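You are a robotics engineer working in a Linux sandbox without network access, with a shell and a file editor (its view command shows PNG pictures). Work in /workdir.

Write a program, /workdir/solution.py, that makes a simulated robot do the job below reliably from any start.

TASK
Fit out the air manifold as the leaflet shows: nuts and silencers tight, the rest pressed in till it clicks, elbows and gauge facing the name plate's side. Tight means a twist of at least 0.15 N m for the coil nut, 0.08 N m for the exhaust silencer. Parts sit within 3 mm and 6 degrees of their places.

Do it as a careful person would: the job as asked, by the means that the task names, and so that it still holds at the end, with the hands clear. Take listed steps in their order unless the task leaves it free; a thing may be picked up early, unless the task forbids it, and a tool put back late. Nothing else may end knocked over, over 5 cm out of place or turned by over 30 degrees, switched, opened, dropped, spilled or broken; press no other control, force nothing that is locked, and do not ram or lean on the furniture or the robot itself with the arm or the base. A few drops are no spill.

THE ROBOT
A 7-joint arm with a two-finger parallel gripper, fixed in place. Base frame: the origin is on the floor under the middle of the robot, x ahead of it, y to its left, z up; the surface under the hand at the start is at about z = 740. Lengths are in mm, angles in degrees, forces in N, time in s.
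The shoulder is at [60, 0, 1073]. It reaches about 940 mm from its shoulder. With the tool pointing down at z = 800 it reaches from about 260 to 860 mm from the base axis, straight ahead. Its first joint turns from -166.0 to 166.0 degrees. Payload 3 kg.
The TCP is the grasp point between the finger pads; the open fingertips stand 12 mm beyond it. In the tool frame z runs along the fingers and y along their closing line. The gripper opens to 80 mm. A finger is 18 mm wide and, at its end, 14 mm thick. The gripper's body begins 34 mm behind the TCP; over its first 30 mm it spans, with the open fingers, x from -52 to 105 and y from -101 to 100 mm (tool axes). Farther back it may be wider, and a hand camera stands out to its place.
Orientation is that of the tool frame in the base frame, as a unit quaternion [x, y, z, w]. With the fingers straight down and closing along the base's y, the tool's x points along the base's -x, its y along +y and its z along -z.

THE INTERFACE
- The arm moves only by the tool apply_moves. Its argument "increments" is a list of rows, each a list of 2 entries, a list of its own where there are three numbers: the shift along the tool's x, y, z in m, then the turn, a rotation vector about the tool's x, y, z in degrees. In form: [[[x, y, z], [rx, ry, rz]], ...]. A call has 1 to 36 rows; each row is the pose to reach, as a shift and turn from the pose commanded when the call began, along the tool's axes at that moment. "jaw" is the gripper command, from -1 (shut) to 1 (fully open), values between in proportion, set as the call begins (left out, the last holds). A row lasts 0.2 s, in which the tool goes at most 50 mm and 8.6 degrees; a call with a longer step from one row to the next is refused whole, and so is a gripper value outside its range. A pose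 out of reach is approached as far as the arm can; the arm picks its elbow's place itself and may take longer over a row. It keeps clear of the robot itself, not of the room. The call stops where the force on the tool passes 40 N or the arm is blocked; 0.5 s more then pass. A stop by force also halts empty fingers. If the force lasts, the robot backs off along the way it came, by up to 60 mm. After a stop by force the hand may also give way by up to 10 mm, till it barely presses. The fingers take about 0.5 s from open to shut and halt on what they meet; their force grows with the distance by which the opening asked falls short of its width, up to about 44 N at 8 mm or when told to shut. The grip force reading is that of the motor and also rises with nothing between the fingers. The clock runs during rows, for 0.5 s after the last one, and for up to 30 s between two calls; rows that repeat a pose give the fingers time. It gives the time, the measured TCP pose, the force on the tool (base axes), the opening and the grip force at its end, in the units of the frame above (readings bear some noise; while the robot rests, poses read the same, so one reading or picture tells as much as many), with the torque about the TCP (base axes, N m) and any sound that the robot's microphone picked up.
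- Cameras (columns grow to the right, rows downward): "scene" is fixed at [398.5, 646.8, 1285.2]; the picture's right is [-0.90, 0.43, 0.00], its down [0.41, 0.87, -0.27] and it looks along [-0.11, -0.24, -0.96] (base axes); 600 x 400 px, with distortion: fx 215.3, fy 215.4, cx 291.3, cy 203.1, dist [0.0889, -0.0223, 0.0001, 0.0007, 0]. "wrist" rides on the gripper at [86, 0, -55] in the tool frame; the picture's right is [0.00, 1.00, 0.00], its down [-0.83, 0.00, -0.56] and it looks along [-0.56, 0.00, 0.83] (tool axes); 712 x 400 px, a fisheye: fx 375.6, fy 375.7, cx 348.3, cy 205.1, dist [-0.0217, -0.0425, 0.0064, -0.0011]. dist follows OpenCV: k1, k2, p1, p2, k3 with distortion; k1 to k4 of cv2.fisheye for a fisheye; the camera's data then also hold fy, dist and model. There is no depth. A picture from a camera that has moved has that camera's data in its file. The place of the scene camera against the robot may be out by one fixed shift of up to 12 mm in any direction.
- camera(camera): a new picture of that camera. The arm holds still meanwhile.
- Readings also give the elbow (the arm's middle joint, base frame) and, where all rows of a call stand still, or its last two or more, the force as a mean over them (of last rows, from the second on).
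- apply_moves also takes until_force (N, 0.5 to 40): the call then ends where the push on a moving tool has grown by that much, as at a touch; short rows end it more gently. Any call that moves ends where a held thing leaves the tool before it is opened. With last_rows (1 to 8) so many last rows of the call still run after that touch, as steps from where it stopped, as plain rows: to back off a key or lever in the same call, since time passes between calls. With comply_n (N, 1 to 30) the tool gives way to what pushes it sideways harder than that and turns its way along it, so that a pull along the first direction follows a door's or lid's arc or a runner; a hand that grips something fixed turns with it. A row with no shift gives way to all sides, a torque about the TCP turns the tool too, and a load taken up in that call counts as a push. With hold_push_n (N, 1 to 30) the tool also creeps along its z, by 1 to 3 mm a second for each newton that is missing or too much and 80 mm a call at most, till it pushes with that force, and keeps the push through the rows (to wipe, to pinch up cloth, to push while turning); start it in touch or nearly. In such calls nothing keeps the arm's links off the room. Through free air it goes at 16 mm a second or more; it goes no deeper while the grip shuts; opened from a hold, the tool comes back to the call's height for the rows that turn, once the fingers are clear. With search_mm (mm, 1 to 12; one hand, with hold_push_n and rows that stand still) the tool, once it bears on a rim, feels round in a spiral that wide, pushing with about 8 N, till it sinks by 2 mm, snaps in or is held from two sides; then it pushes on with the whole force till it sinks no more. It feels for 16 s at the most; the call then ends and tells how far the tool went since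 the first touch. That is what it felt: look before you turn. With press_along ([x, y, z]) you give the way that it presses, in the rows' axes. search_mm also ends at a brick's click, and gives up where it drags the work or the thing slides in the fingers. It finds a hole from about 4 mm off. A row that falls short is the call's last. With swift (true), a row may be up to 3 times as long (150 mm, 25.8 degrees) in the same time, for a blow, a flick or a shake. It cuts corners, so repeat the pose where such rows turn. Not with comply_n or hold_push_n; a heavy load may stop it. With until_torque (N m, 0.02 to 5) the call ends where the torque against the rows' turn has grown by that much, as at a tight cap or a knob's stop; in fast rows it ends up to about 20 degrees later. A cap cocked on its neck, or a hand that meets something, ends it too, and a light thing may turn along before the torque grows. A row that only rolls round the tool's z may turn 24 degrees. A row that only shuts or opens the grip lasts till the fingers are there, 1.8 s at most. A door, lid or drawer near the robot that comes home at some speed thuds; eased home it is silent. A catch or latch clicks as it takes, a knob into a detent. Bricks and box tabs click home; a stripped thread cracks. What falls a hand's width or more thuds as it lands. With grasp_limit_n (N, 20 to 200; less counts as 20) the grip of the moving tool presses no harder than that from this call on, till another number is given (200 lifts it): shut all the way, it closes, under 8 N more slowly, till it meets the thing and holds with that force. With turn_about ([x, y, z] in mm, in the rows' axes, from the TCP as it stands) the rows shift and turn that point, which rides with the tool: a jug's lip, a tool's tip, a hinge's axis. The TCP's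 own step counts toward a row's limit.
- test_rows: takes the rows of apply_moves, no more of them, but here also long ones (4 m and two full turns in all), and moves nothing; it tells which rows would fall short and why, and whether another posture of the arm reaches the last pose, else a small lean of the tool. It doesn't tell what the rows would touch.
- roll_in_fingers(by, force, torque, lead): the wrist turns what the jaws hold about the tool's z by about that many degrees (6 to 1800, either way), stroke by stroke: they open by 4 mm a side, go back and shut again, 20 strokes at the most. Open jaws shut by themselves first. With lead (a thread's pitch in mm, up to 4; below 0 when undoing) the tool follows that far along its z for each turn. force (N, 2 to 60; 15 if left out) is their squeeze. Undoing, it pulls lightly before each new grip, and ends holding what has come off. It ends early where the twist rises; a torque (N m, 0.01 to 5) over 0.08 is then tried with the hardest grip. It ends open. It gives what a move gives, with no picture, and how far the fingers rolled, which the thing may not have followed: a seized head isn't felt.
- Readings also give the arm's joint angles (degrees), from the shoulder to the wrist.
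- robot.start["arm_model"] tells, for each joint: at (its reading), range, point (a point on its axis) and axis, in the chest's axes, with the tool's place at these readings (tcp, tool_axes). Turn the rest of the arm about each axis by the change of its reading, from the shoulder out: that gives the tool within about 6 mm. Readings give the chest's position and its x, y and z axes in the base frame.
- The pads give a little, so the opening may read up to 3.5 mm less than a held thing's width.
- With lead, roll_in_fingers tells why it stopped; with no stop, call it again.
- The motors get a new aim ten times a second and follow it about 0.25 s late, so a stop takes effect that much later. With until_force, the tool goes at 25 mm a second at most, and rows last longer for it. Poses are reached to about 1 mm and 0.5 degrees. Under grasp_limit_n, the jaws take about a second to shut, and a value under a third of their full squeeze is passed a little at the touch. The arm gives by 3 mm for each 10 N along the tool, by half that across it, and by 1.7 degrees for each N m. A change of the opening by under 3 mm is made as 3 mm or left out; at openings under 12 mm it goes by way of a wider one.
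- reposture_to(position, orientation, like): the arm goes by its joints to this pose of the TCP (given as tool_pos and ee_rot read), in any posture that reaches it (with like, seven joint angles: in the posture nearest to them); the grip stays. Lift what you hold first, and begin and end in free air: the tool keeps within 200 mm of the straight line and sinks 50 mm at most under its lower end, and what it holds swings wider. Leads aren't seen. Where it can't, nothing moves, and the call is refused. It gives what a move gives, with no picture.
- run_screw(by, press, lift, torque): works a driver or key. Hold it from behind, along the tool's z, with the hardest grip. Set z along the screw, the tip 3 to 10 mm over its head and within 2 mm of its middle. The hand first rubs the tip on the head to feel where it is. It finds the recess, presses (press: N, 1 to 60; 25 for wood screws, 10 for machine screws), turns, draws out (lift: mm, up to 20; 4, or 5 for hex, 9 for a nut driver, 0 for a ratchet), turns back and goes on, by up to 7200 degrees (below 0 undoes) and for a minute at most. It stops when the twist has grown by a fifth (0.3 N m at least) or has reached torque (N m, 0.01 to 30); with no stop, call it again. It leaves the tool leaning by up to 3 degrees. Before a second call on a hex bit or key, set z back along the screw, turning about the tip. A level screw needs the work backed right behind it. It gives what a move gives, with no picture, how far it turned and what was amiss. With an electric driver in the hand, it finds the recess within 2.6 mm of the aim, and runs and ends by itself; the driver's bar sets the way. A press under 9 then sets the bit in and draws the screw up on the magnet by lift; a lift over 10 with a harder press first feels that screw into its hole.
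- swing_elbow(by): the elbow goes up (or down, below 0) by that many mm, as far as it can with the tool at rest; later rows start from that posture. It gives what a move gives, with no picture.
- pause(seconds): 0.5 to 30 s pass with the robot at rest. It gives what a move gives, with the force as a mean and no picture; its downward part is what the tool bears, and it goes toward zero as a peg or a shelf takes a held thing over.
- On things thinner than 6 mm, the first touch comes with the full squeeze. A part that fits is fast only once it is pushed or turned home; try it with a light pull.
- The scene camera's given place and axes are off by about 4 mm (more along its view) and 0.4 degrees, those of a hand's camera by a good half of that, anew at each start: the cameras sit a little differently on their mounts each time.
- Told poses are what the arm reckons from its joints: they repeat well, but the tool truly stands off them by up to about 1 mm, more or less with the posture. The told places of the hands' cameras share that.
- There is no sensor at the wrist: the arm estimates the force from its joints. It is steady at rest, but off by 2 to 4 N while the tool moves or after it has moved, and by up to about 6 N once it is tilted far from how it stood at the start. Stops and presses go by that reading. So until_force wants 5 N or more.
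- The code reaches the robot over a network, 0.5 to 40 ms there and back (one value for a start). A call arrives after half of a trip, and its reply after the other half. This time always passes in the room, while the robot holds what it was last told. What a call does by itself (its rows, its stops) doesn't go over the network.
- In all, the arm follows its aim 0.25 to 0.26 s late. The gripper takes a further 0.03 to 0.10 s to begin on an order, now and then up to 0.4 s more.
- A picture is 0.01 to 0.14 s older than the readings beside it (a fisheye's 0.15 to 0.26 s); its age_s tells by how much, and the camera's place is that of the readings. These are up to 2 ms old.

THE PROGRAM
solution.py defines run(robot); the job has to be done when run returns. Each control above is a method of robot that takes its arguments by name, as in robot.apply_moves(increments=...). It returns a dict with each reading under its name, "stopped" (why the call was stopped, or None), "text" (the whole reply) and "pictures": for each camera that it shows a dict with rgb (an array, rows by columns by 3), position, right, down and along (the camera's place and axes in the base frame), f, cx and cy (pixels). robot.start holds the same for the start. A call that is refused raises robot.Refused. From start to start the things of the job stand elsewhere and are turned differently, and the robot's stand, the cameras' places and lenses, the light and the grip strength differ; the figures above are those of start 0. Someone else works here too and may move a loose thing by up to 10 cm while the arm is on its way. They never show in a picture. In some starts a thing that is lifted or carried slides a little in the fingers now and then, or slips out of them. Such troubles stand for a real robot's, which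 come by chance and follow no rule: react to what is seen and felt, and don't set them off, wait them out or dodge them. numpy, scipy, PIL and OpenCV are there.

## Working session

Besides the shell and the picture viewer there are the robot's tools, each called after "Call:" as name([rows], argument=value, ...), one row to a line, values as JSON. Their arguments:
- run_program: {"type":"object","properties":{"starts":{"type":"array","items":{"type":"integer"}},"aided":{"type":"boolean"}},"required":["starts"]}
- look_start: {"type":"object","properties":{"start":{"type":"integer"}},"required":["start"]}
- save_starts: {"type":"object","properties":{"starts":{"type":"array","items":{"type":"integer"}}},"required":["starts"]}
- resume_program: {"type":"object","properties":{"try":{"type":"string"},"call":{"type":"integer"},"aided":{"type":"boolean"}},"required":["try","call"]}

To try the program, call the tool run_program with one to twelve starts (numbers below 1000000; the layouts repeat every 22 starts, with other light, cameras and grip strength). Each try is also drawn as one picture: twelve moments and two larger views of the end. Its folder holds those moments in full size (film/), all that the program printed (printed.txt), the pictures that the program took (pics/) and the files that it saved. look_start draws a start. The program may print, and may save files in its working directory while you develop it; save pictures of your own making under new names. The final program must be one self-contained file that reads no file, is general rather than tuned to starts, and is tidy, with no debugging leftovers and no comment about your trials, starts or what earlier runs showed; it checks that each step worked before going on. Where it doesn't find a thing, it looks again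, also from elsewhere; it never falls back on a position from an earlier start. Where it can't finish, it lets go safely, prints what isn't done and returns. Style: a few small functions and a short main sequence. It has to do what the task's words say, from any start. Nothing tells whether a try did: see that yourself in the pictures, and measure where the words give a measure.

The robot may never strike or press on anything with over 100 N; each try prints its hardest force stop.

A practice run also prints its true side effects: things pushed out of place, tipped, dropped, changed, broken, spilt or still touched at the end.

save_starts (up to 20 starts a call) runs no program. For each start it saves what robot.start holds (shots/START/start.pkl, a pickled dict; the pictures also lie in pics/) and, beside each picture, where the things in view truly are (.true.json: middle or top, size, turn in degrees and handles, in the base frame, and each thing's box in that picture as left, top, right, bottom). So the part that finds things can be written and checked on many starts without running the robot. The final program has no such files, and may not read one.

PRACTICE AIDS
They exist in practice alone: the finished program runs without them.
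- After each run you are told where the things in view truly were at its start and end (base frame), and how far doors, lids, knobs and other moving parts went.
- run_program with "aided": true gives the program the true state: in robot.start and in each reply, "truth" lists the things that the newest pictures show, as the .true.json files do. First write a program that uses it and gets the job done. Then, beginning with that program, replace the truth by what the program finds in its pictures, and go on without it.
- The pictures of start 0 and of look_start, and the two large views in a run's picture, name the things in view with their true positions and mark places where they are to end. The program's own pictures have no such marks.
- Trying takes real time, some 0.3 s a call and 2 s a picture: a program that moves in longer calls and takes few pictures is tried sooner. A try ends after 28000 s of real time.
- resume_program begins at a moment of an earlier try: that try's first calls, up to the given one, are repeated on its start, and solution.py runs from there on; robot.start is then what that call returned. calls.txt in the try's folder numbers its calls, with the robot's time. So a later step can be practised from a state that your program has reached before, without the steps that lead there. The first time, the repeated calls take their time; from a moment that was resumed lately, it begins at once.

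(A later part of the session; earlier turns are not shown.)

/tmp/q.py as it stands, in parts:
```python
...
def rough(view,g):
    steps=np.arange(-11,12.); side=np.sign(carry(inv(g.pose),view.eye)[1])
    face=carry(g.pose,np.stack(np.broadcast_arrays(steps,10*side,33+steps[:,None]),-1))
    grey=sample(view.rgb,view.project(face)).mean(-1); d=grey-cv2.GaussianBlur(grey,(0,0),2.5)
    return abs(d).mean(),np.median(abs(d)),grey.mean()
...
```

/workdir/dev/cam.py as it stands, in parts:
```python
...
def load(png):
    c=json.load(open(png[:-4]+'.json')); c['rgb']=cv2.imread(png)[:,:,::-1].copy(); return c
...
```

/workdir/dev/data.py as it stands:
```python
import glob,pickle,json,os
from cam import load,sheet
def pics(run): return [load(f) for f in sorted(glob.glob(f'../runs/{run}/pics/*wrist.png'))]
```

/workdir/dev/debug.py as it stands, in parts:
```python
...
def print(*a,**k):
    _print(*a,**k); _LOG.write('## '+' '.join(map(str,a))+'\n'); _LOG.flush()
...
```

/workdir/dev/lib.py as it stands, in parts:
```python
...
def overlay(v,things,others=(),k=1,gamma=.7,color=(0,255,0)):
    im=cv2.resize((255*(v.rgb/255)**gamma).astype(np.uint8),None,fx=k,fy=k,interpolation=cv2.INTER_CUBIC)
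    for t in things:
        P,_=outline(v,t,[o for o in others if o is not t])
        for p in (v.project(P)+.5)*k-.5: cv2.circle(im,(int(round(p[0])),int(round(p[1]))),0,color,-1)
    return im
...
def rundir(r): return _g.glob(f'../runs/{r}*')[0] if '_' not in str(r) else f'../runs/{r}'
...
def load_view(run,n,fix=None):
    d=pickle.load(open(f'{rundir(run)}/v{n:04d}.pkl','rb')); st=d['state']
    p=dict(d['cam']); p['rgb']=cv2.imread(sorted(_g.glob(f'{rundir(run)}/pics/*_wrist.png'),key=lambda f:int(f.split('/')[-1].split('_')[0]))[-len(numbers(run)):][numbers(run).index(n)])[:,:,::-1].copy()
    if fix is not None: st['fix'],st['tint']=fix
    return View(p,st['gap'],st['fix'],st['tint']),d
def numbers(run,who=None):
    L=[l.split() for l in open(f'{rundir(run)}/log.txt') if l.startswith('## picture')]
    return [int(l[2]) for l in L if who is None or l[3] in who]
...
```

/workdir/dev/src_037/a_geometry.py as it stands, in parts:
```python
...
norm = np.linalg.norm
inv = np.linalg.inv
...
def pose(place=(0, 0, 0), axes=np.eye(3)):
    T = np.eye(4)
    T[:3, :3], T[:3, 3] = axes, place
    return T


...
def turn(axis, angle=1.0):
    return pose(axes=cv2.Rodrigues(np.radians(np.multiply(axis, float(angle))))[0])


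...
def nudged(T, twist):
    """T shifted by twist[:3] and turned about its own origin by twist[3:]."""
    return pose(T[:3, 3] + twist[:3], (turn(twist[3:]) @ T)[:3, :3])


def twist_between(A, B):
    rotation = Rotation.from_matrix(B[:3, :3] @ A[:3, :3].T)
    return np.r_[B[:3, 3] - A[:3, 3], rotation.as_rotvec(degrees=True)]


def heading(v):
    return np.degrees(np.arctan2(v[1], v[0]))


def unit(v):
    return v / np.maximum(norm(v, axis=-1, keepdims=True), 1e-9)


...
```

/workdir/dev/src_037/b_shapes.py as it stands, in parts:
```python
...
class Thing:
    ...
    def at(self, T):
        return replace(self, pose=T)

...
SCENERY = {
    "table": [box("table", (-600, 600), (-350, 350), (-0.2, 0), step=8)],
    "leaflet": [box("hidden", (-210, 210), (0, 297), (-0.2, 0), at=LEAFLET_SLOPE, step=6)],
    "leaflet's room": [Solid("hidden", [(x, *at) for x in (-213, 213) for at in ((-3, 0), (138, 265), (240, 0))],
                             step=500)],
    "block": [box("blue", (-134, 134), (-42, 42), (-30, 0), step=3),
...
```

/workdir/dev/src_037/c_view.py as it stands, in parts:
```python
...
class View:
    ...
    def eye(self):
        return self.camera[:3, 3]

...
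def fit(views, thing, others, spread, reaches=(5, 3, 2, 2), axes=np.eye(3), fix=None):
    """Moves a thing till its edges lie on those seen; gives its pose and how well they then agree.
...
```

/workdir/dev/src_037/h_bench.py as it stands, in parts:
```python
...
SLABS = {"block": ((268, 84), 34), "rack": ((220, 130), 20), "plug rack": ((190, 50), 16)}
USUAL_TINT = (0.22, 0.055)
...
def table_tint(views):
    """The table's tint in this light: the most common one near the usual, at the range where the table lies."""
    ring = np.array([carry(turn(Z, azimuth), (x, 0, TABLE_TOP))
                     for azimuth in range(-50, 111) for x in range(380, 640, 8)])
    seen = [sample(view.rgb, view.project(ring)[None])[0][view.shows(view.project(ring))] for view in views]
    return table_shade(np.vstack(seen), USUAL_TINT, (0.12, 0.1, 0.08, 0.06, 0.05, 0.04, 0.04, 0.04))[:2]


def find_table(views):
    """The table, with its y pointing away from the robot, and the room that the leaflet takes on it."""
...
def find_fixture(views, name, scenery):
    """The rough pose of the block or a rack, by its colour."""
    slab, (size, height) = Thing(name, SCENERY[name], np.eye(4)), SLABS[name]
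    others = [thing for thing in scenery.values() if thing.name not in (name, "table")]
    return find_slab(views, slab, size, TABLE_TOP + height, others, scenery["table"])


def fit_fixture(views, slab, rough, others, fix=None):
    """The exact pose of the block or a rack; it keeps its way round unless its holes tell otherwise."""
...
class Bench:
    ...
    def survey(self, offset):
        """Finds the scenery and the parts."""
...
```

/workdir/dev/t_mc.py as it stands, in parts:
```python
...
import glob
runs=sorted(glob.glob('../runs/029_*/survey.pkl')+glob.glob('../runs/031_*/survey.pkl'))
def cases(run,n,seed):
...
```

```bash
cd /workdir/dev && cat > t_152.py <<'E'
from lib import *
run=sys.argv[1]
ns=numbers(run); sv=ns[:13]; cl=ns[13:17]
vs=[load_view(run,n,(np.eye(4),USUAL_TINT))[0] for n in sv]
tint=table_tint(vs); print(tint.round(3).tolist())
vs=[load_view(run,n,(np.eye(4),tint))[0] for n in sv]
close=[load_view(run,n,(np.eye(4),tint))[0] for n in cl]
sc=find_table(vs)
for name in SLABS:
    sc[name]=Thing(name,SCENERY[name],find_fixture(vs,name,sc))
for k,t in sc.items(): print(k,t.pose[:3,3],heading(t.pose[:,0]))
r=find_fixture(close,'block',sc); print(r[:3,3],heading(r[:,0]))
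b=sc['block'].at(r)
th=[sc['table'],sc['leaflet'],b]
ims=[overlay(v,th) for v in close+vs[1:5]]
cv2.imwrite('/tmp/a.png',np.vstack([np.hstack(ims[i:i+2]) for i in range(0,8,2)])[:,:,::-1])
E
python3 t_152.py 040_start152
```

```text
[0.156, 0.054]
table [464.4 501.3 740. ] -45.08644612098426
leaflet [573.3 584.4 740. ] -46.95666163934245
block [337.4 323.7 774. ] 136.0
rack [204.2 658.  760. ] 136.0
plug rack [676.5 283.6 756. ] 135.0
[331.5 335.4 774. ] 137.0
```

View /tmp/a.png

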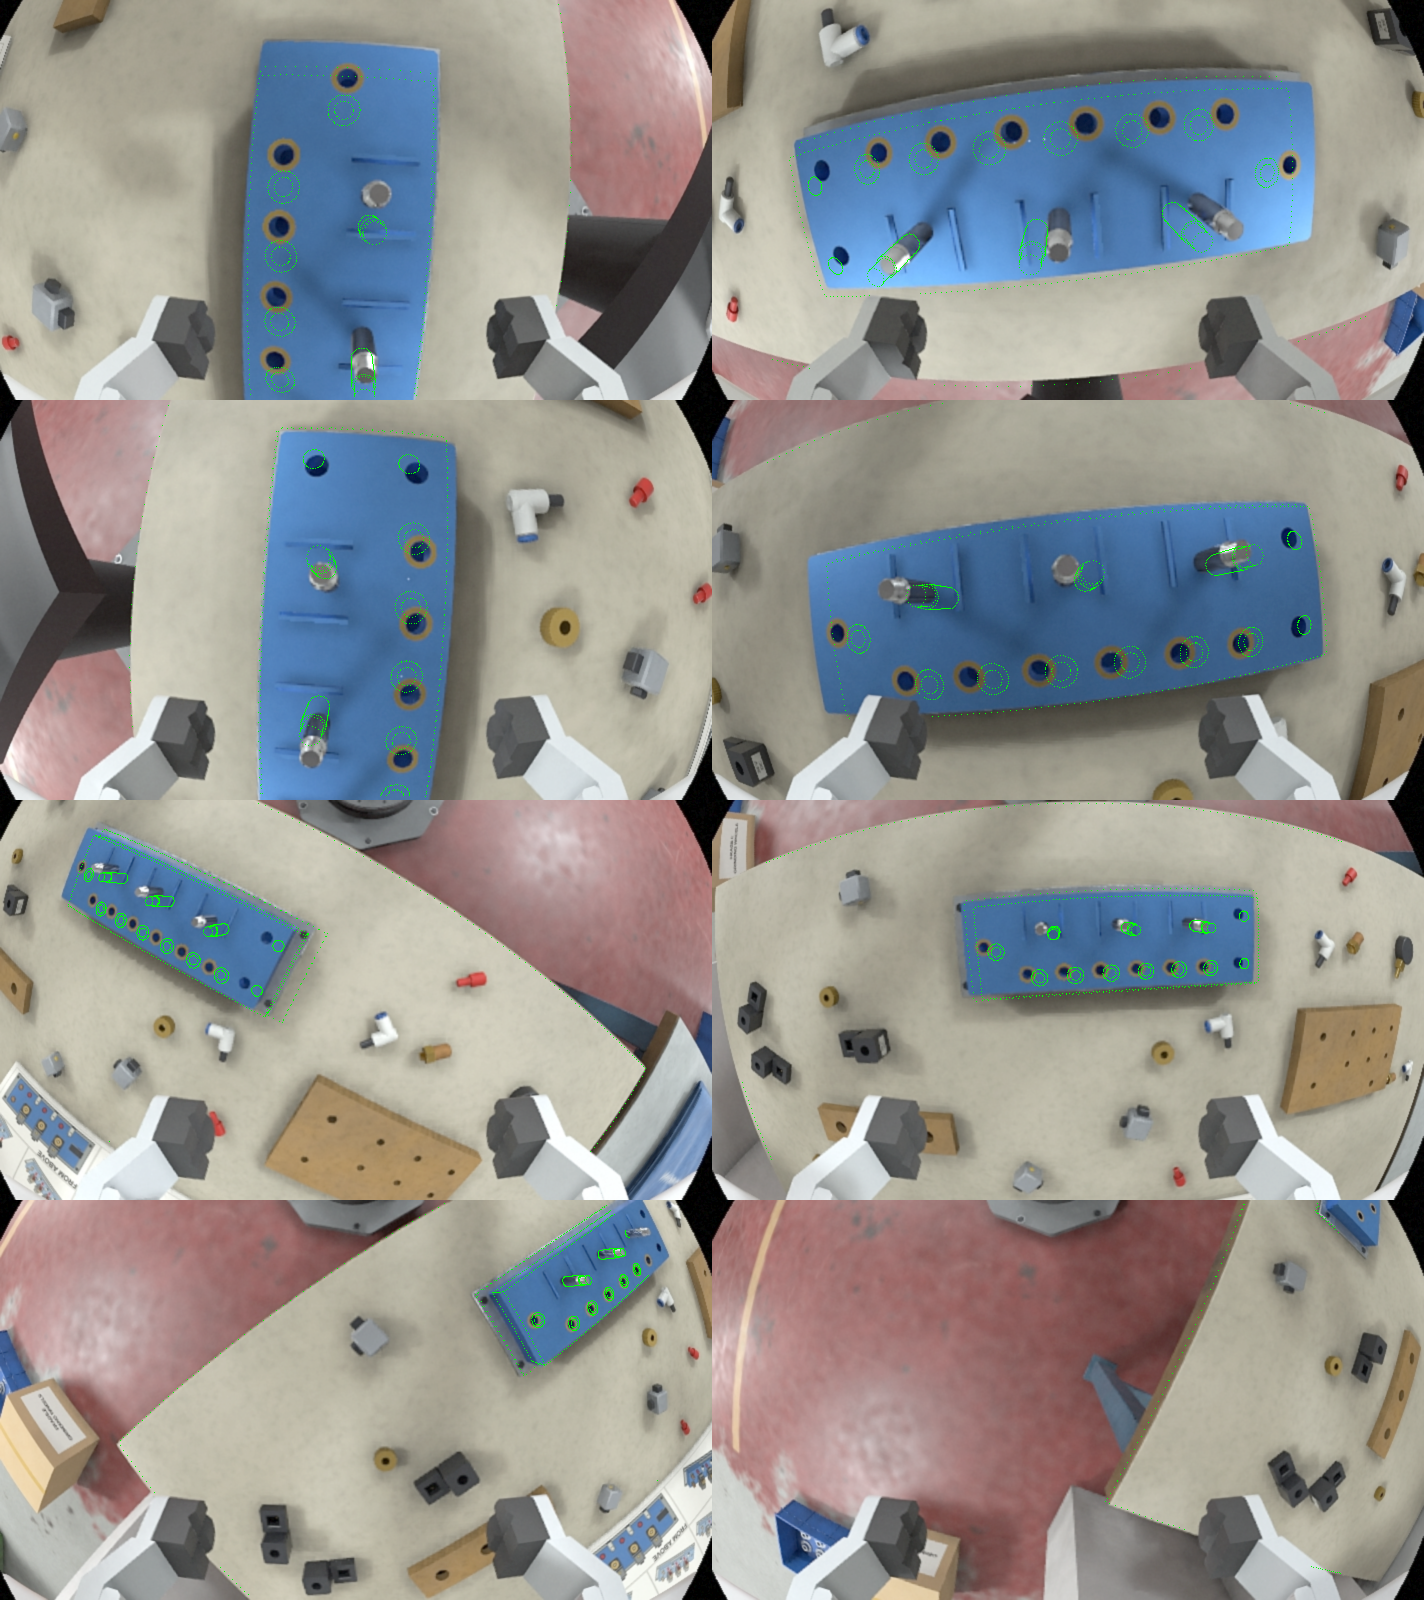

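```bash
cd /workdir/dev && grep -h "^survey" ../runs/0[2-4]*/printed.txt | sed 's/.*fix \[\(.*\)\] parts.*/\1/' | python3 -c "
import sys,numpy as np
a=np.array([l.split() for l in sys.stdin],float); print(len(a),a.mean(0).round(2),a.std(0).round(2),abs(a).max(0))"
cat >> t_152.py <<'E'
b=sc['block'].at(pose((340,329,774))@turn(Z,136))
others=[sc[k] for k in sc if k!='block']
T,a=fit(close+vs,b,others,(1,1,.01,.01,.01,.5),(30,20,12,6,3,2,2),fix=np.eye(4))
print(T[:3,3],a,twist_between(np.eye(4),inv(close[0].told)@close[0].camera))
E
python3 t_152.py 040_start152
```

```text
67 [ 0.33  0.58  1.54 -0.08  0.08 -0.01] [1.4  1.49 2.23 0.15 0.15 0.16] [3.4 3.8 5.6 0.4 0.4 0.4]
[0.156, 0.054]
table [464.4 501.3 740. ] -45.08644612098426
leaflet [573.3 584.4 740. ] -46.95666163934245
block [337.4 323.7 774. ] 136.0
rack [204.2 658.  760. ] 136.0
plug rack [676.5 283.6 756. ] 135.0
[331.5 335.4 774. ] 137.0
[339.5 329.1 774. ] 0.6043314977955674 [-0.5  3.5  6.6  0.   0.  -0.2]
```

```bash
cd /workdir/dev && cat > t_cal.py <<'E'
from lib import *
import os
def prep(run):
    f=f'/tmp/cal_{run}.pkl'
    ns=numbers(run); sv=ns[:13]; cl=ns[13:17]
    if run=='040_start152': true=nudged(np.eye(4),np.array([-.5,3.5,6.6,0,0,-.2])); tint=np.array([.156,.054]); B=pose((339.5,329.1,774))@turn(Z,136)
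    else:
        s=pickle.load(open(rundir(run)+'/survey.pkl','rb')); true,tint=s['fix'],s['tint']; B=[T for n,T,b in s['scenery'] if n=='block'][0]
    vs=[load_view(run,n,(true,tint))[0] for n in sv+cl]
    return vs,B
def trial(vs,cams,err):
    for v,c in zip(vs,cams): v.told=c@inv(err); v.camera=v.told.copy()
def A(close,vs,sc):
    b=sc['block']; o=[sc[k] for k in sc if k!='block']
    b=b.at(fit_fixture(close,b,find_fixture(close,'block',sc),o,np.eye(4)))
    return fit(close+vs,b,o,(3,3,.3,.02,.02,1),(12,6,3,2,2),fix=np.eye(4))
def two(views,b,rough,o,reaches,spread=(5,5,.01,.01,.01,3)):
    out=[]
    for yaw in (0,180):
        T,a=fit(views,b.at(rough@turn(Z,yaw)),o,spread,reaches,fix=np.eye(4)); out.append((a,T,inv(views[0].told)@views[0].camera))
    return max(out,key=first)
def Bs(close,vs,sc):
    b=sc['block']; o=[sc[k] for k in sc if k!='block']
    a,T,fx=two(close+vs,b,find_fixture(close+vs,'block',sc),o,(40,28,20,14,10,6,3,2))
    return fit(close+vs,b.at(T),o,(3,3,.3,.02,.02,1),(6,3,2,2),fix=fx)
def C(close,vs,sc):
    b=sc['block']; o=[sc[k] for k in sc if k!='block']
    a,T,fx=two(close,b,find_fixture(close,'block',sc),o,(40,28,20,14,10,6,3,2))
    return fit(close+vs,b.at(T),o,(3,3,.3,.02,.02,1),(6,3,2,2),fix=fx)
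rng=np.random.default_rng(int(sys.argv[1][-3:].replace('t','')))
for run in sys.argv[1:]:
    vs,B=prep(run); cams=[v.camera.copy() for v in vs]
    sc0=find_table(vs[:13])
    for k in range(2):
        e=np.r_[unit(rng.normal(size=3)*(1,1,1.5))*(9,13)[k],rng.normal(size=3)*.3]
        line=f'{run} {e[:3]}'
        for S in (A,Bs,C):
            trial(vs,cams,nudged(np.eye(4),e)); sc=dict(sc0); sc['block']=Thing('block',SCENERY['block'],B); t=time.time()
            try: T,a=S(vs[13:],vs[:13],sc); line+=' | %s %.2f d%.1f f%.1f %.0fs'%(S.__name__,a,norm(twist_between(B,T)),norm((vs[0].camera-cams[0])[:3,3]),time.time()-t)
            except Trouble: line+=' | %s FAIL'%S.__name__
        print(line,flush=True)
E
(python3 t_cal.py 040_start152 040_start143 040_start144 040_start145 040_start146 040_start147 > /tmp/c1 & python3 t_cal.py 040_start148 040_start149 040_start150 040_start151 040_start153 > /tmp/c2; wait); cat /tmp/c1 /tmp/c2
```

```text
040_start152 [-5.7 -0.3 -6.9] | A FAIL | Bs 0.60 d0.3 f0.1 5s | C 0.60 d0.3 f0.1 3s
040_start152 [ -1.2 -12.8   1.9] | A FAIL | Bs 0.60 d0.3 f0.1 4s | C 0.08 d0.7 f9.2 2s
040_start143 [ 2.2  7.6 -4.4] | A FAIL | Bs 0.30 d5.5 f5.0 4s | C 0.12 d6.2 f4.8 2s
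040_start143 [ -4.3   4.4 -11.5] | A FAIL | Bs 0.50 d0.0 f0.0 4s | C 0.50 d0.0 f0.0 2s
040_start144 [0.5 1.6 8.8] | A FAIL | Bs 0.58 d0.0 f0.0 4s | C 0.58 d0.0 f0.0 2s
040_start144 [ -3.9  -4.3 -11.6] | A 0.39 d2.1 f2.0 1s | Bs 0.58 d0.0 f0.0 4s | C 0.58 d0.0 f0.0 2s
040_start145 [-4.4 -7.1  3.4] | A FAIL | Bs 0.37 d5.3 f5.1 4s | C 0.59 d0.0 f0.0 2s
040_start145 [-4.  -9.7  7.7] | A FAIL | Bs 0.59 d0.0 f0.0 4s | C 0.59 d0.0 f0.0 2s
040_start146 [-2.2  4.1 -7.7] | A 0.53 d0.0 f0.0 2s | Bs 0.53 d0.0 f0.0 5s | C 0.53 d0.0 f0.0 2s
040_start146 [-8.8  2.7 -9.2] | A FAIL | Bs 0.53 d0.0 f0.0 5s | C 0.53 d0.0 f0.0 2s
040_start147 [-3.4 -3.7  7.5] | A 0.60 d0.0 f0.0 2s | Bs 0.60 d0.0 f0.0 5s | C 0.60 d0.0 f0.0 3s
040_start147 [ -6.1   0.5 -11.5] | A FAIL | Bs 0.60 d0.0 f0.0 6s | C 0.60 d0.0 f0.0 2s
040_start148 [ 0.5 -2.   8.8] | A FAIL | Bs 0.60 d0.0 f0.0 5s | C 0.60 d0.0 f0.0 3s
040_start148 [-6.5 -9.8 -5.5] | A FAIL | Bs 0.25 d13.7 f13.2 5s | C 0.60 d0.0 f0.0 3s
040_start149 [ 8.5 -2.6  1.5] | A 0.57 d0.0 f0.0 2s | Bs 0.57 d0.0 f0.0 4s | C 0.57 d0.0 f0.0 2s
040_start149 [-8.5 -3.7  9.1] | A FAIL | Bs 0.57 d0.0 f0.0 4s | C 0.57 d0.0 f0.0 2s
040_start150 [6.3 1.2 6.3] | A 0.19 d2.2 f6.5 1s | Bs 0.51 d0.0 f0.0 4s | C 0.51 d0.0 f0.0 2s
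040_start150 [-1.2 11.  -6.7] | A FAIL | Bs 0.51 d0.0 f0.0 4s | C 0.10 d178.1 f3.6 2s
040_start151 [-1.   5.2  7.3] | A FAIL | Bs 0.60 d0.0 f0.0 4s | C 0.60 d0.0 f0.0 2s
040_start151 [ 7.3 -9.8 -4.5] | A FAIL | Bs 0.29 d12.9 f12.3 4s | C 0.10 d6.4 f7.5 2s
040_start153 [-0.9 -4.4 -7.8] | A 0.59 d0.0 f0.0 2s | Bs 0.58 d0.0 f0.0 4s | C 0.58 d0.0 f0.0 2s
040_start153 [ 5.2  9.8 -6.8] | A FAIL | Bs 0.35 d5.5 f5.6 6s | C 0.12 d5.8 f8.6 2s
```

```bash
cd /workdir/dev && python3 - <<'E'
s=open('t_cal.py').read()
s=s.replace("rng=np.random","""def multi(close,vs,sc,reaches,seats):
    b=sc['block']; o=[sc[k] for k in sc if k!='block']; rough=find_fixture(close,'block',sc); out=[]
    for yaw,seat in product((0,180),seats):
        T,a=fit(close,b.at(rough@turn(Z,yaw)),o,(5,5,.01,.01,.01,3),reaches,fix=pose(seat)); out.append((a,T,inv(close[0].told)@close[0].camera))
    a,T,fx=max(out,key=first); global hits; hits=sum(x[0]>a-.03 for x in out)
    return fit(close+vs,b.at(T),o,(3,3,.3,.02,.02,1),(12,6,3,2,2),fix=fx)
def M1(*a): return multi(*a,(30,22,16,10,5,3,2),7*np.vstack([np.eye(4,3),-np.eye(3)]))
def M2(*a): return multi(*a,(30,22,16,10,5,3,2),list(product((-4,4),repeat=3)))
rng=np.random""").replace("(A,Bs,C)","(M1,M2)").replace("time.time()-t)","time.time()-t)+f' hits {hits}'")
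open('t_cal.py','w').write(s)
E
(python3 t_cal.py 040_start152 040_start143 040_start144 040_start145 040_start146 040_start147 > /tmp/c1 & python3 t_cal.py 040_start148 040_start149 040_start150 040_start151 040_start153 > /tmp/c2; wait); cat /tmp/c1 /tmp/c2
```

```text
040_start152 [-5.7 -0.3 -6.9] | M1 0.60 d0.3 f0.1 6s hits 4 | M2 0.60 d0.3 f0.1 7s hits 4
040_start152 [ -1.2 -12.8   1.9] | M1 0.60 d0.3 f0.1 6s hits 1 | M2 0.60 d0.3 f0.1 7s hits 2
040_start143 [ 2.2  7.6 -4.4] | M1 0.50 d0.0 f0.0 9s hits 1 | M2 0.51 d0.0 f0.0 7s hits 3
040_start143 [ -4.3   4.4 -11.5] | M1 0.50 d0.0 f0.0 6s hits 5 | M2 0.50 d0.0 f0.0 7s hits 4
040_start144 [0.5 1.6 8.8] | M1 0.58 d0.0 f0.0 6s hits 1 | M2 0.58 d0.0 f0.0 6s hits 1
040_start144 [ -3.9  -4.3 -11.6] | M1 0.58 d0.0 f0.0 5s hits 5 | M2 0.58 d0.0 f0.0 5s hits 7
040_start145 [-4.4 -7.1  3.4] | M1 0.59 d0.0 f0.0 6s hits 5 | M2 0.59 d0.0 f0.0 7s hits 6
040_start145 [-4.  -9.7  7.7] | M1 0.59 d0.0 f0.0 6s hits 5 | M2 0.59 d0.0 f0.0 7s hits 5
040_start146 [-2.2  4.1 -7.7] | M1 0.53 d0.0 f0.0 7s hits 5 | M2 0.53 d0.0 f0.0 9s hits 4
040_start146 [-8.8  2.7 -9.2] | M1 0.53 d0.0 f0.0 7s hits 5 | M2 0.53 d0.0 f0.0 7s hits 3
040_start147 [-3.4 -3.7  7.5] | M1 0.60 d0.0 f0.0 5s hits 7 | M2 0.60 d0.0 f0.0 7s hits 8
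040_start147 [ -6.1   0.5 -11.5] | M1 0.60 d0.0 f0.0 6s hits 5 | M2 0.60 d0.0 f0.0 7s hits 3
040_start148 [ 0.5 -2.   8.8] | M1 0.60 d0.0 f0.0 6s hits 2 | M2 0.60 d0.0 f0.0 7s hits 3
040_start148 [-6.5 -9.8 -5.5] | M1 0.60 d0.0 f0.0 6s hits 2 | M2 0.60 d0.0 f0.0 7s hits 2
040_start149 [ 8.5 -2.6  1.5] | M1 0.57 d0.0 f0.0 6s hits 5 | M2 0.57 d0.0 f0.0 7s hits 4
040_start149 [-8.5 -3.7  9.1] | M1 0.57 d0.0 f0.0 7s hits 5 | M2 0.57 d0.0 f0.0 7s hits 5
040_start150 [6.3 1.2 6.3] | M1 0.51 d0.0 f0.0 6s hits 5 | M2 0.51 d0.0 f0.0 7s hits 4
040_start150 [-1.2 11.  -6.7] | M1 0.51 d0.0 f0.0 5s hits 1 | M2 0.51 d0.0 f0.0 5s hits 3
040_start151 [-1.   5.2  7.3] | M1 0.60 d0.0 f0.0 5s hits 1 | M2 0.36 d0.6 f0.4 9s hits 2
040_start151 [ 7.3 -9.8 -4.5] | M1 0.19 d3.3 f0.8 7s hits 1 | M2 0.60 d0.0 f0.0 8s hits 1
040_start153 [-0.9 -4.4 -7.8] | M1 0.58 d0.0 f0.0 6s hits 6 | M2 0.58 d0.0 f0.0 7s hits 7
040_start153 [ 5.2  9.8 -6.8] | M1 0.59 d0.0 f0.0 6s hits 1 | M2 0.58 d0.0 f0.0 7s hits 2
```

```bash
cd /workdir && for r in 151 153; do echo == $r; grep -n "passed\|40 N\|blocked\|Trying" runs/040_start$r/log.txt | cut -c1-330; done
```

```text
== 151
210:## Trying again: the silencer slipped out of the fingers.
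227:## Trying again: the silencer slipped out of the fingers.
601:## Trying again: the nut does not lie as it did.
799:649 t1997.5 push<press_home<seat_part [453.6, 495.3, 809.5] F[-1.5, -0.4, 4.0] gap 25.4 q7 1 joints allow a turn about the tool's z of: [150.0, -240.0] | heard: snap | stops so far: 1, the hardest at 57 N | stopped in row 3: the force on the tool passed its limit at 57 N (the readings are from after the stop); the commanded 
1238:## Trying again: the cap slipped out of the fingers.
== 153
947:## Trying again: the elbow does not lie as it did.
1225:978 t2706.1 move<take<take [622.1, 158.0, 758.6] F[3.2, -2.7, 3.8] gap 23.9 q7 -28 joints allow a turn about the tool's z of: [150.0, -180.0] | stops so far: 1, the hardest at 40 N | stopped in row 14: the force on the tool passed its limit at 40 N (the readings are from after the stop); the commanded pose is now the measur
1226:979 t2707.0 move<grip<take [622.1, 158.0, 758.6] F[3.8, -1.2, -0.7] gap 12.3 q7 -28 joints allow a turn about the tool's z of: [150.0, -180.0] | stops so far: 1, the hardest at 40 N
1227:980 t2710.0 move<go_straight<travel [621.2, 158.0, 890.1] F[1.2, 0.7, -1.0] gap 12.3 q7 -46 joints allow a turn about the tool's z of: [160.0, -160.0] | stops so far: 1, the hardest at 40 N
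1228:981 t2713.7 reposture<<genexpr><swing [543.6, 418.4, 851.5] F[-0.5, -0.7, 1.0] gap 12.3 q7 -85 stops so far: 1, the hardest at 40 N
1229:982 t2716.1 reposture<<genexpr><swing [194.8, 694.9, 850.2] F[0.1, 0.9, 0.3] gap 12.3 q7 -125 stops so far: 1, the hardest at 40 N
1230:983 t2719.3 move<go_straight<travel [194.5, 695.7, 802.2] F[2.5, 0.0, 0.1] gap 12.3 q7 -127 joints allow a turn about the tool's z of: [250.0, -110.0] | stops so far: 1, the hardest at 40 N
1231:984 t2720.3 _picture<look<sight [195.0, 695.7, 802.3] F[2.3, 0.2, 0.4] gap 12.3 q7 -127 stops so far: 1, the hardest at 40 N
1239:986 t2721.5 move<insert<stand_in_rack [194.8, 695.5, 798.3] F[1.2, -0.4, 1.4] gap 12.3 q7 -127 joints allow a turn about the tool's z of: [250.0, -110.0] | stops so far: 1, the hardest at 40 N
1240:987 t2723.4 move<insert<stand_in_rack [194.5, 695.5, 779.8] F[1.7, 1.2, -0.3] gap 12.3 q7 -127 joints allow a turn about the tool's z of: [250.0, -110.0] | stops so far: 1, the hardest at 40 N
1241:988 t2724.4 move<grip<let_go [194.4, 695.4, 779.6] F[1.6, 1.2, -0.3] gap 19.4 q7 -127 joints allow a turn about the tool's z of: [250.0, -110.0] | stops so far: 1, the hardest at 40 N
1242:989 t2725.9 move<let_go<stand_in_rack [194.7, 695.3, 824.7] F[1.4, 0.6, 0.5] gap 19.4 q7 -126 joints allow a turn about the tool's z of: [250.0, -110.0] | stops so far: 1, the hardest at 40 N
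1244:990 t2728.0 move<grip<travel [194.7, 695.5, 824.8] F[1.8, 0.5, 0.5] gap 54.3 q7 -126 joints allow a turn about the tool's z of: [250.0, -110.0] | stops so far: 1, the hardest at 40 N
1245:991 t2730.8 reposture<<genexpr><swing [183.0, 694.9, 814.7] F[2.7, -0.4, -0.2] gap 54.3 q7 -39 stops so far: 1, the hardest at 40 N
1246:992 t2731.8 _picture<look<take [182.8, 694.9, 814.4] F[2.6, -0.5, -0.5] gap 54.3 q7 -39 stops so far: 1, the hardest at 40 N
1249:994 t2735.3 move<take<take [183.5, 695.8, 814.3] F[1.8, 0.4, -1.0] gap 24.3 q7 -39 joints allow a turn about the tool's z of: [180.0, -190.0] | stops so far: 1, the hardest at 40 N
1250:995 t2737.4 move<take<take [183.4, 695.9, 778.8] F[0.1, -0.7, 0.7] gap 24.3 q7 -39 joints allow a turn about the tool's z of: [180.0, -190.0] | stops so far: 1, the hardest at 40 N
1251:996 t2738.2 move<grip<take [183.5, 696.0, 779.1] F[3.3, -0.1, -1.9] gap 22.4 q7 -39 joints allow a turn about the tool's z of: [180.0, -190.0] | stops so far: 2, the hardest at 40 N | stopped in row 1: the force on the tool passed its limit at 40 N (the readings are from after the stop); the commanded pose is now the measur
1252:997 t2739.1 move<grip<take [183.5, 695.9, 779.0] F[2.9, -0.1, -1.7] gap 23.8 q7 -39 joints allow a turn about the tool's z of: [180.0, -190.0] | stops so far: 2, the hardest at 40 N
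1253:## Trying again: the cap was not gripped as meant.
1254:998 t2740.9 move<go_straight<travel [183.3, 695.5, 798.6] F[3.1, 0.6, 0.1] gap 23.8 q7 -39 joints allow a turn about the tool's z of: [180.0, -190.0] | stops so far: 2, the hardest at 40 N
1255:999 t2742.1 move<grip<travel [183.5, 696.0, 799.0] F[2.3, -0.7, -0.3] gap 80.0 q7 -39 joints allow a turn about the tool's z of: [180.0, -190.0] | stops so far: 2, the hardest at 40 N
1256:1000 t2743.5 reposture<<genexpr><swing [145.7, 709.4, 866.1] F[1.9, -0.6, -0.4] gap 80.0 q7 -57 stops so far: 2, the hardest at 40 N
1257:1001 t2744.5 _picture<look<look_down_at [145.5, 709.4, 866.3] F[1.6, -0.8, -1.2] gap 80.0 q7 -56 stops so far: 2, the hardest at 40 N
1261:1003 t2764.6 move<grip<travel [145.5, 709.4, 866.2] F[1.7, -0.8, -1.0] gap 54.0 q7 -56 joints allow a turn about the tool's z of: [200.0, -160.0] | stops so far: 2, the hardest at 40 N
1262:1004 t2766.2 reposture<<genexpr><swing [181.3, 695.8, 811.4] F[1.9, -2.0, 0.2] gap 54.0 q7 -48 stops so far: 2, the hardest at 40 N
1263:1005 t2767.2 _picture<look<take [181.3, 695.9, 811.7] F[2.0, -2.0, 0.2] gap 54.0 q7 -48 stops so far: 2, the hardest at 40 N
1266:1007 t2770.6 move<take<take [181.3, 695.9, 811.7] F[2.0, -2.0, 0.1] gap 23.9 q7 -48 joints allow a turn about the tool's z of: [170.0, -160.0] | stops so far: 2, the hardest at 40 N
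1267:1008 t2772.7 move<take<take [181.1, 696.1, 776.4] F[2.1, -0.8, 1.7] gap 23.9 q7 -46 joints allow a turn about the tool's z of: [170.0, -160.0] | stops so far: 2, the hardest at 40 N
1268:1009 t2773.6 move<grip<take [181.1, 696.2, 776.5] F[2.7, -0.7, 1.6] gap 12.7 q7 -46 joints allow a turn about the tool's z of: [170.0, -160.0] | stops so far: 2, the hardest at 40 N
1269:1010 t2775.0 move<go_straight<travel [180.9, 696.1, 849.9] F[2.2, -0.7, -0.7] gap 12.7 q7 -50 joints allow a turn about the tool's z of: [180.0, -160.0] | stops so far: 2, the hardest at 40 N
1270:1011 t2777.3 reposture<<genexpr><swing [47.3, 630.8, 806.1] F[1.0, 2.2, 0.0] gap 12.7 q7 -80 stops so far: 2, the hardest at 40 N
1271:1012 t2779.5 reposture<<genexpr><swing [15.2, 628.9, 850.6] F[-0.9, -0.3, -0.8] gap 12.7 q7 -108 stops so far: 2, the hardest at 40 N
1272:1013 t2782.9 move<go_straight<travel [16.1, 628.9, 776.1] F[0.8, -1.6, 1.4] gap 12.5 q7 -116 joints allow a turn about the tool's z of: [240.0, -180.0] | stops so far: 2, the hardest at 40 N
1273:1014 t2784.7 move<lay_down<fit_part [16.1, 628.7, 761.3] F[1.8, -0.6, -0.4] gap 12.5 q7 -118 joints allow a turn about the tool's z of: [240.0, -180.0] | stops so far: 2, the hardest at 40 N
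1274:1015 t2785.6 move<grip<let_go [16.1, 628.7, 761.3] F[1.9, -0.5, -0.3] gap 17.7 q7 -118 joints allow a turn about the tool's z of: [240.0, -180.0] | stops so far: 2, the hardest at 40 N
1275:1016 t2787.2 move<let_go<lay_down [15.6, 628.7, 805.8] F[0.5, -0.8, -1.4] gap 17.7 q7 -112 joints allow a turn about the tool's z of: [230.0, -180.0] | stops so far: 2, the hardest at 40 N
1276:1017 t2800.2 move<grip<travel [15.7, 629.0, 806.2] F[0.5, -0.8, -1.3] gap 80.0 q7 -112 joints allow a turn about the tool's z of: [230.0, -180.0] | stops so far: 2, the hardest at 40 N
1277:1018 t2804.5 reposture<<genexpr><swing [45.4, 654.6, 864.2] F[0.2, 1.6, -0.1] gap 80.0 q7 38 stops so far: 2, the hardest at 40 N
1278:1019 t2805.5 _picture<look<look_down_at [45.2, 654.8, 864.4] F[0.0, 1.5, 0.1] gap 80.0 q7 38 stops so far: 2, the hardest at 40 N
1282:1021 t2823.3 move<grip<travel [45.2, 654.7, 864.4] F[0.0, 1.3, 0.0] gap 54.0 q7 38 joints allow a turn about the tool's z of: [90.0, -280.0] | stops so far: 2, the hardest at 40 N
1283:1022 t2827.1 reposture<<genexpr><swing [22.1, 631.1, 801.6] F[1.0, 1.1, -0.9] gap 54.0 q7 -96 stops so far: 2, the hardest at 40 N
1284:1023 t2828.2 _picture<look<take [22.2, 631.2, 801.7] F[1.0, 1.0, -0.9] gap 54.0 q7 -96 stops so far: 2, the hardest at 40 N
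1287:1025 t2831.4 move<take<take [20.9, 631.9, 801.7] F[1.6, 0.6, -1.5] gap 23.9 q7 -96 joints allow a turn about the tool's z of: [220.0, -190.0] | stops so far: 2, the hardest at 40 N
1288:1026 t2834.0 move<take<take [21.1, 631.7, 756.9] F[1.5, -0.6, 1.0] gap 23.9 q7 -101 joints allow a turn about the tool's z of: [230.0, -190.0] | stops so far: 2, the hardest at 40 N
1289:1027 t2834.9 move<grip<take [21.1, 631.7, 756.9] F[1.5, -0.8, 0.9] gap 12.3 q7 -101 joints allow a turn about the tool's z of: [230.0, -190.0] | stops so far: 2, the hardest at 40 N
1290:1028 t2836.9 move<go_straight<travel [21.4, 631.8, 890.1] F[2.6, -0.6, -0.8] gap 12.3 q7 -88 joints allow a turn about the tool's z of: [210.0, -190.0] | stops so far: 2, the hardest at 40 N
1291:1029 t2839.1 reposture<<genexpr><swing [55.9, 588.0, 820.1] F[0.3, 0.4, 0.4] gap 12.3 q7 -63 stops so far: 2, the hardest at 40 N
1292:1030 t2841.1 reposture<<genexpr><swing [179.0, 629.9, 850.2] F[1.6, -1.7, 0.0] gap 12.3 q7 -40 stops so far: 2, the hardest at 40 N
1293:1031 t2843.6 move<go_straight<travel [178.8, 629.4, 801.1] F[2.0, -1.3, 0.2] gap 12.3 q7 -37 joints allow a turn about the tool's z of: [160.0, -170.0] | stops so far: 2, the hardest at 40 N
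1294:1032 t2844.6 _picture<look<sight [178.6, 629.5, 801.5] F[2.0, -1.5, 0.2] gap 12.3 q7 -37 stops so far: 2, the hardest at 40 N
1298:1034 t2845.6 move<insert<stand_in_rack [179.3, 631.1, 797.2] F[1.6, -2.6, 0.8] gap 12.3 q7 -37 joints allow a turn about the tool's z of: [160.0, -170.0] | stops so far: 2, the hardest at 40 N
1299:1035 t2847.2 move<insert<stand_in_rack [179.4, 631.1, 790.1] F[1.5, -2.5, -0.2] gap 12.3 q7 -36 joints allow a turn about the tool's z of: [160.0, -170.0] | stops so far: 2, the hardest at 40 N | stopped in row 5: the force on the tool changed by as much as was asked; the commanded pose now lies on the row's line, as far al
1300:1036 t2853.8 push<insert<stand_in_rack [179.3, 631.6, 775.9] F[2.2, -1.1, 11.4] gap 12.3 q7 -36 joints allow a turn about the tool's z of: [160.0, -170.0] | stops so far: 2, the hardest at 40 N
1301:1037 t2855.4 move<grip<let_go [179.1, 631.5, 775.9] F[2.5, -1.6, 1.9] gap 19.4 q7 -36 joints allow a turn about the tool's z of: [160.0, -170.0] | stops so far: 2, the hardest at 40 N
1302:1038 t2856.9 move<let_go<stand_in_rack [179.4, 630.6, 817.2] F[3.1, -2.5, 1.4] gap 19.4 q7 -38 joints allow a turn about the tool's z of: [160.0, -170.0] | stops so far: 2, the hardest at 40 N
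1304:1039 t2859.0 move<go_straight<travel [180.0, 631.3, 850.8] F[1.7, -3.2, 2.1] gap 19.4 q7 -40 joints allow a turn about the tool's z of: [160.0, -170.0] | stops so far: 2, the hardest at 40 N
1305:1040 t2860.1 move<grip<travel [180.1, 631.2, 850.4] F[1.7, -3.3, 2.0] gap 54.3 q7 -40 joints allow a turn about the tool's z of: [160.0, -170.0] | stops so far: 2, the hardest at 40 N
1306:1041 t2862.6 reposture<<genexpr><swing [189.5, 631.5, 850.5] F[0.7, -0.7, -0.4] gap 54.3 q7 -41 stops so far: 2, the hardest at 40 N
1307:1042 t2864.5 move<go_straight<travel [189.3, 631.6, 814.6] F[1.5, 1.2, 0.7] gap 54.3 q7 -41 joints allow a turn about the tool's z of: [190.0, -200.0] | stops so far: 2, the hardest at 40 N
1308:1043 t2865.6 _picture<look<take [189.3, 631.5, 814.7] F[1.3, 1.2, 1.0] gap 54.3 q7 -41 stops so far: 2, the hardest at 40 N
1311:1045 t2868.8 move<take<take [188.4, 631.5, 814.4] F[1.2, 0.6, 0.3] gap 24.3 q7 -41 joints allow a turn about the tool's z of: [190.0, -200.0] | stops so far: 2, the hardest at 40 N
1312:1046 t2871.0 move<take<take [188.4, 632.0, 778.9] F[2.4, 0.6, 0.6] gap 24.3 q7 -41 joints allow a turn about the tool's z of: [190.0, -200.0] | stops so far: 2, the hardest at 40 N
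1313:1047 t2871.9 move<grip<take [188.4, 632.0, 778.9] F[2.4, 0.4, 0.7] gap 12.9 q7 -41 joints allow a turn about the tool's z of: [190.0, -200.0] | stops so far: 2, the hardest at 40 N
1314:1048 t2874.1 move<go_straight<travel [188.5, 631.8, 890.2] F[0.4, -0.4, -0.8] gap 12.9 q7 -40 joints allow a turn about the tool's z of: [190.0, -200.0] | stops so far: 2, the hardest at 40 N
1315:1049 t2877.4 reposture<<genexpr><swing [512.1, 269.1, 889.8] F[1.0, -1.1, 1.4] gap 12.9 q7 -79 stops so far: 2, the hardest at 40 N
1316:1050 t2881.6 move<go_straight<travel [512.5, 268.2, 817.5] F[3.4, -0.7, 1.1] gap 12.9 q7 -79 joints allow a turn about the tool's z of: [240.0, -170.0] | stops so far: 2, the hardest at 40 N
1317:1051 t2882.6 _picture<look<sight [512.6, 268.2, 817.6] F[3.4, -0.7, 1.2] gap 12.9 q7 -79 stops so far: 2, the hardest at 40 N
1325:1053 t2884.2 move<insert<seat_part [513.8, 266.6, 812.4] F[1.1, -1.4, 0.8] gap 12.9 q7 -81 joints allow a turn about the tool's z of: [240.0, -170.0] | stops so far: 2, the hardest at 40 N
1326:1054 t2885.8 move<insert<seat_part [514.1, 267.1, 805.2] F[1.0, -0.8, 2.6] gap 12.9 q7 -81 joints allow a turn about the tool's z of: [240.0, -170.0] | stops so far: 2, the hardest at 40 N | stopped in row 5: the force on the tool changed by as much as was asked; the commanded pose now lies on the row's line, as far along a
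1327:1055 t2889.5 push<insert<seat_part [513.2, 267.2, 794.1] F[0.6, 1.2, 1.0] gap 12.9 q7 -81 joints allow a turn about the tool's z of: [240.0, -170.0] | the tool went since the first touch: [-0.6, 0.2, -10.8] | stops so far: 2, the hardest at 40 N | stopped in row 8: it sank and bears again, or is held from two sides; the com
1328:1056 t2891.7 push<press_home<seat_part [513.3, 267.9, 792.5] F[-5.1, -0.8, 15.7] gap 12.9 q7 -81 joints allow a turn about the tool's z of: [240.0, -170.0] | heard: snap | stops so far: 2, the hardest at 40 N
1329:1057 t2893.0 move<grip<let_go [513.2, 267.9, 792.4] F[1.0, 1.4, 0.8] gap 18.8 q7 -81 joints allow a turn about the tool's z of: [240.0, -170.0] | stops so far: 2, the hardest at 40 N
1330:1058 t2894.5 move<let_go<seat_part [513.6, 266.8, 831.0] F[1.0, -1.7, -0.1] gap 18.8 q7 -81 joints allow a turn about the tool's z of: [240.0, -170.0] | stops so far: 2, the hardest at 40 N
1331:1059 t2895.6 _picture<look<seat_part [513.7, 267.0, 831.0] F[1.1, -1.8, 0.1] gap 18.8 q7 -81 stops so far: 2, the hardest at 40 N
1336:1061 t2902.8 move<go_straight<travel [513.2, 266.9, 890.2] F[1.6, -1.6, 0.3] gap 18.8 q7 -81 joints allow a turn about the tool's z of: [210.0, -130.0] | stops so far: 2, the hardest at 40 N
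1337:1062 t2904.2 move<grip<travel [513.4, 267.0, 890.1] F[1.5, -1.4, 0.1] gap 80.0 q7 -81 joints allow a turn about the tool's z of: [210.0, -130.0] | stops so far: 2, the hardest at 40 N
1338:1063 t2905.7 reposture<<genexpr><swing [357.8, 437.0, 856.9] F[3.5, -0.5, 2.4] gap 80.0 q7 -48 stops so far: 2, the hardest at 40 N
1339:1064 t2907.4 reposture<<genexpr><swing [163.2, 514.3, 849.7] F[1.4, 0.3, -0.1] gap 80.0 q7 -16 stops so far: 2, the hardest at 40 N
1340:1065 t2909.9 move<go_straight<travel [163.7, 514.4, 802.3] F[2.2, 1.7, 1.8] gap 80.0 q7 -15 joints allow a turn about the tool's z of: [160.0, -210.0] | stops so far: 2, the hardest at 40 N
1341:1066 t2910.9 _picture<look<take [163.6, 514.4, 802.5] F[2.2, 1.6, 1.7] gap 80.0 q7 -15 stops so far: 2, the hardest at 40 N
1344:1068 t2914.3 move<take<take [163.6, 514.4, 802.4] F[2.3, 1.5, 1.8] gap 50.9 q7 -15 joints allow a turn about the tool's z of: [160.0, -210.0] | stops so far: 2, the hardest at 40 N
1345:1069 t2916.6 move<take<take [163.5, 514.4, 757.3] F[2.4, 0.5, -0.4] gap 50.9 q7 -14 joints allow a turn about the tool's z of: [160.0, -210.0] | stops so far: 2, the hardest at 40 N
1346:1070 t2918.1 move<grip<take [163.6, 514.3, 757.2] F[2.2, -0.3, 0.3] gap 39.0 q7 -14 joints allow a turn about the tool's z of: [160.0, -210.0] | stops so far: 2, the hardest at 40 N
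1347:1071 t2920.1 move<go_straight<travel [163.5, 513.7, 849.9] F[1.6, 0.4, 0.4] gap 39.0 q7 -16 joints allow a turn about the tool's z of: [160.0, -210.0] | stops so far: 2, the hardest at 40 N
1348:1072 t2925.1 reposture<<genexpr><swing [319.3, 600.0, 839.5] F[2.7, -0.8, -2.9] gap 39.0 q7 -138 stops so far: 2, the hardest at 40 N
1349:1073 t2926.5 move<go_straight<travel [319.1, 599.8, 819.8] F[1.1, -1.0, -1.0] gap 39.0 q7 -139 joints allow a turn about the tool's z of: [270.0, -100.0] | stops so far: 2, the hardest at 40 N
1350:1074 t2927.5 _picture<look<sight [319.4, 599.5, 819.8] F[1.3, -0.9, -0.9] gap 39.0 q7 -139 stops so far: 2, the hardest at 40 N
1358:1076 t2928.7 move<insert<stand_in_rack [317.8, 599.2, 814.4] F[0.3, -1.9, -0.3] gap 39.0 q7 -139 joints allow a turn about the tool's z of: [270.0, -110.0] | stops so far: 2, the hardest at 40 N
1359:1077 t2930.6 move<insert<stand_in_rack [318.2, 599.3, 795.8] F[0.0, -0.5, 0.4] gap 39.0 q7 -140 joints allow a turn about the tool's z of: [270.0, -100.0] | stops so far: 2, the hardest at 40 N
1360:1078 t2931.6 move<grip<let_go [318.2, 599.3, 795.7] F[-0.3, -0.6, 1.0] gap 45.0 q7 -140 joints allow a turn about the tool's z of: [270.0, -100.0] | stops so far: 2, the hardest at 40 N
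1361:1079 t2933.1 move<let_go<stand_in_rack [317.6, 599.0, 841.1] F[1.2, 0.6, -0.5] gap 45.0 q7 -139 joints allow a turn about the tool's z of: [260.0, -110.0] | stops so far: 2, the hardest at 40 N
1363:1080 t2935.0 move<go_straight<travel [317.1, 599.7, 890.2] F[0.8, -0.5, -1.7] gap 45.0 q7 -136 joints allow a turn about the tool's z of: [260.0, -110.0] | stops so far: 2, the hardest at 40 N
1364:1081 t2936.3 move<grip<travel [317.1, 599.7, 890.1] F[0.9, -0.4, -1.5] gap 60.0 q7 -136 joints allow a turn about the tool's z of: [260.0, -110.0] | stops so far: 2, the hardest at 40 N
1365:1082 t2939.7 reposture<<genexpr><swing [311.0, 599.3, 854.2] F[2.3, 0.5, 1.0] gap 60.0 q7 -23 stops so far: 2, the hardest at 40 N
1366:1083 t2940.7 _picture<look<take [311.0, 599.3, 854.0] F[2.3, 0.5, 1.0] gap 60.0 q7 -23 stops so far: 2, the hardest at 40 N
1369:1085 t2944.7 move<take<take [310.8, 598.6, 854.1] F[3.3, 0.0, 0.4] gap 30.0 q7 -23 joints allow a turn about the tool's z of: [170.0, -220.0] | stops so far: 2, the hardest at 40 N
1370:1086 t2947.5 move<take<take [310.5, 598.5, 801.2] F[1.4, -0.7, -0.5] gap 30.0 q7 -22 joints allow a turn about the tool's z of: [170.0, -220.0] | stops so far: 2, the hardest at 40 N
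1371:1087 t2948.4 move<grip<take [310.8, 598.5, 801.3] F[2.5, -0.9, -0.6] gap 19.9 q7 -22 joints allow a turn about the tool's z of: [170.0, -220.0] | stops so far: 2, the hardest at 40 N
1372:1088 t2949.8 move<go_straight<travel [310.6, 598.6, 841.0] F[3.2, -0.8, -0.9] gap 19.9 q7 -22 joints allow a turn about the tool's z of: [170.0, -220.0] | stops so far: 2, the hardest at 40 N
1373:1089 t2952.2 reposture<<genexpr><swing [386.5, 421.3, 856.5] F[2.1, 0.3, 0.4] gap 19.9 q7 -81 stops so far: 2, the hardest at 40 N
1374:1090 t2953.6 move<go_straight<travel [386.2, 421.7, 836.8] F[1.4, 2.4, 1.2] gap 19.9 q7 -80 joints allow a turn about the tool's z of: [240.0, -160.0] | stops so far: 2, the hardest at 40 N
1375:1091 t2954.6 _picture<look<sight [386.1, 421.7, 836.9] F[1.3, 2.5, 1.0] gap 19.9 q7 -80 stops so far: 2, the hardest at 40 N
1383:1093 t2956.2 move<insert<seat_part [384.9, 421.3, 833.7] F[1.7, 1.5, 0.2] gap 19.9 q7 -81 joints allow a turn about the tool's z of: [240.0, -160.0] | stops so far: 2, the hardest at 40 N
1384:1094 t2958.4 move<insert<seat_part [385.5, 421.1, 817.0] F[0.8, 1.5, 2.2] gap 19.9 q7 -81 joints allow a turn about the tool's z of: [240.0, -160.0] | stops so far: 2, the hardest at 40 N | stopped in row 8: the force on the tool changed by as much as was asked; the commanded pose now lies on the row's line, as far along as
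1385:1095 t2960.5 push<press_home<seat_part [385.9, 421.1, 816.2] F[-2.6, -3.1, 17.5] gap 19.9 q7 -81 joints allow a turn about the tool's z of: [240.0, -160.0] | stops so far: 2, the hardest at 40 N
1386:1096 t2962.6 push<press_home<seat_part [386.6, 420.4, 815.2] F[-3.4, -8.6, 21.0] gap 19.9 q7 -81 joints allow a turn about the tool's z of: [240.0, -160.0] | heard: snap | stops so far: 2, the hardest at 40 N
1387:1097 t2964.6 move<grip<let_go [386.6, 420.3, 815.1] F[0.6, 1.0, 0.7] gap 25.1 q7 -81 joints allow a turn about the tool's z of: [240.0, -160.0] | stops so far: 2, the hardest at 40 N
1388:1098 t2966.1 move<let_go<seat_part [385.7, 421.4, 852.4] F[2.1, -0.7, -0.7] gap 25.1 q7 -81 joints allow a turn about the tool's z of: [240.0, -160.0] | stops so far: 2, the hardest at 40 N
1389:1099 t2967.2 _picture<look<seat_part [385.7, 421.4, 852.4] F[2.1, -0.7, -0.6] gap 25.1 q7 -81 stops so far: 2, the hardest at 40 N
1393:1101 t2968.8 move<grip<travel [385.7, 421.4, 852.4] F[2.0, -0.7, -0.6] gap 79.6 q7 -81 joints allow a turn about the tool's z of: [240.0, -160.0] | stops so far: 2, the hardest at 40 N
1394:1102 t2971.9 reposture<<genexpr><swing [356.1, 396.8, 915.7] F[2.9, 0.2, 1.4] gap 79.6 q7 18 stops so far: 2, the hardest at 40 N
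1395:1103 t2972.9 _picture<look<look_down_at [356.2, 396.8, 915.6] F[2.9, -0.1, 1.5] gap 79.6 q7 18 stops so far: 2, the hardest at 40 N
1398:1105 t2974.1 move<withdraw<run [356.2, 396.9, 996.2] F[1.0, 0.7, -1.4] gap 79.6 q7 18 joints allow a turn about the tool's z of: [100.0, -230.0] | stops so far: 2, the hardest at 40 N
```

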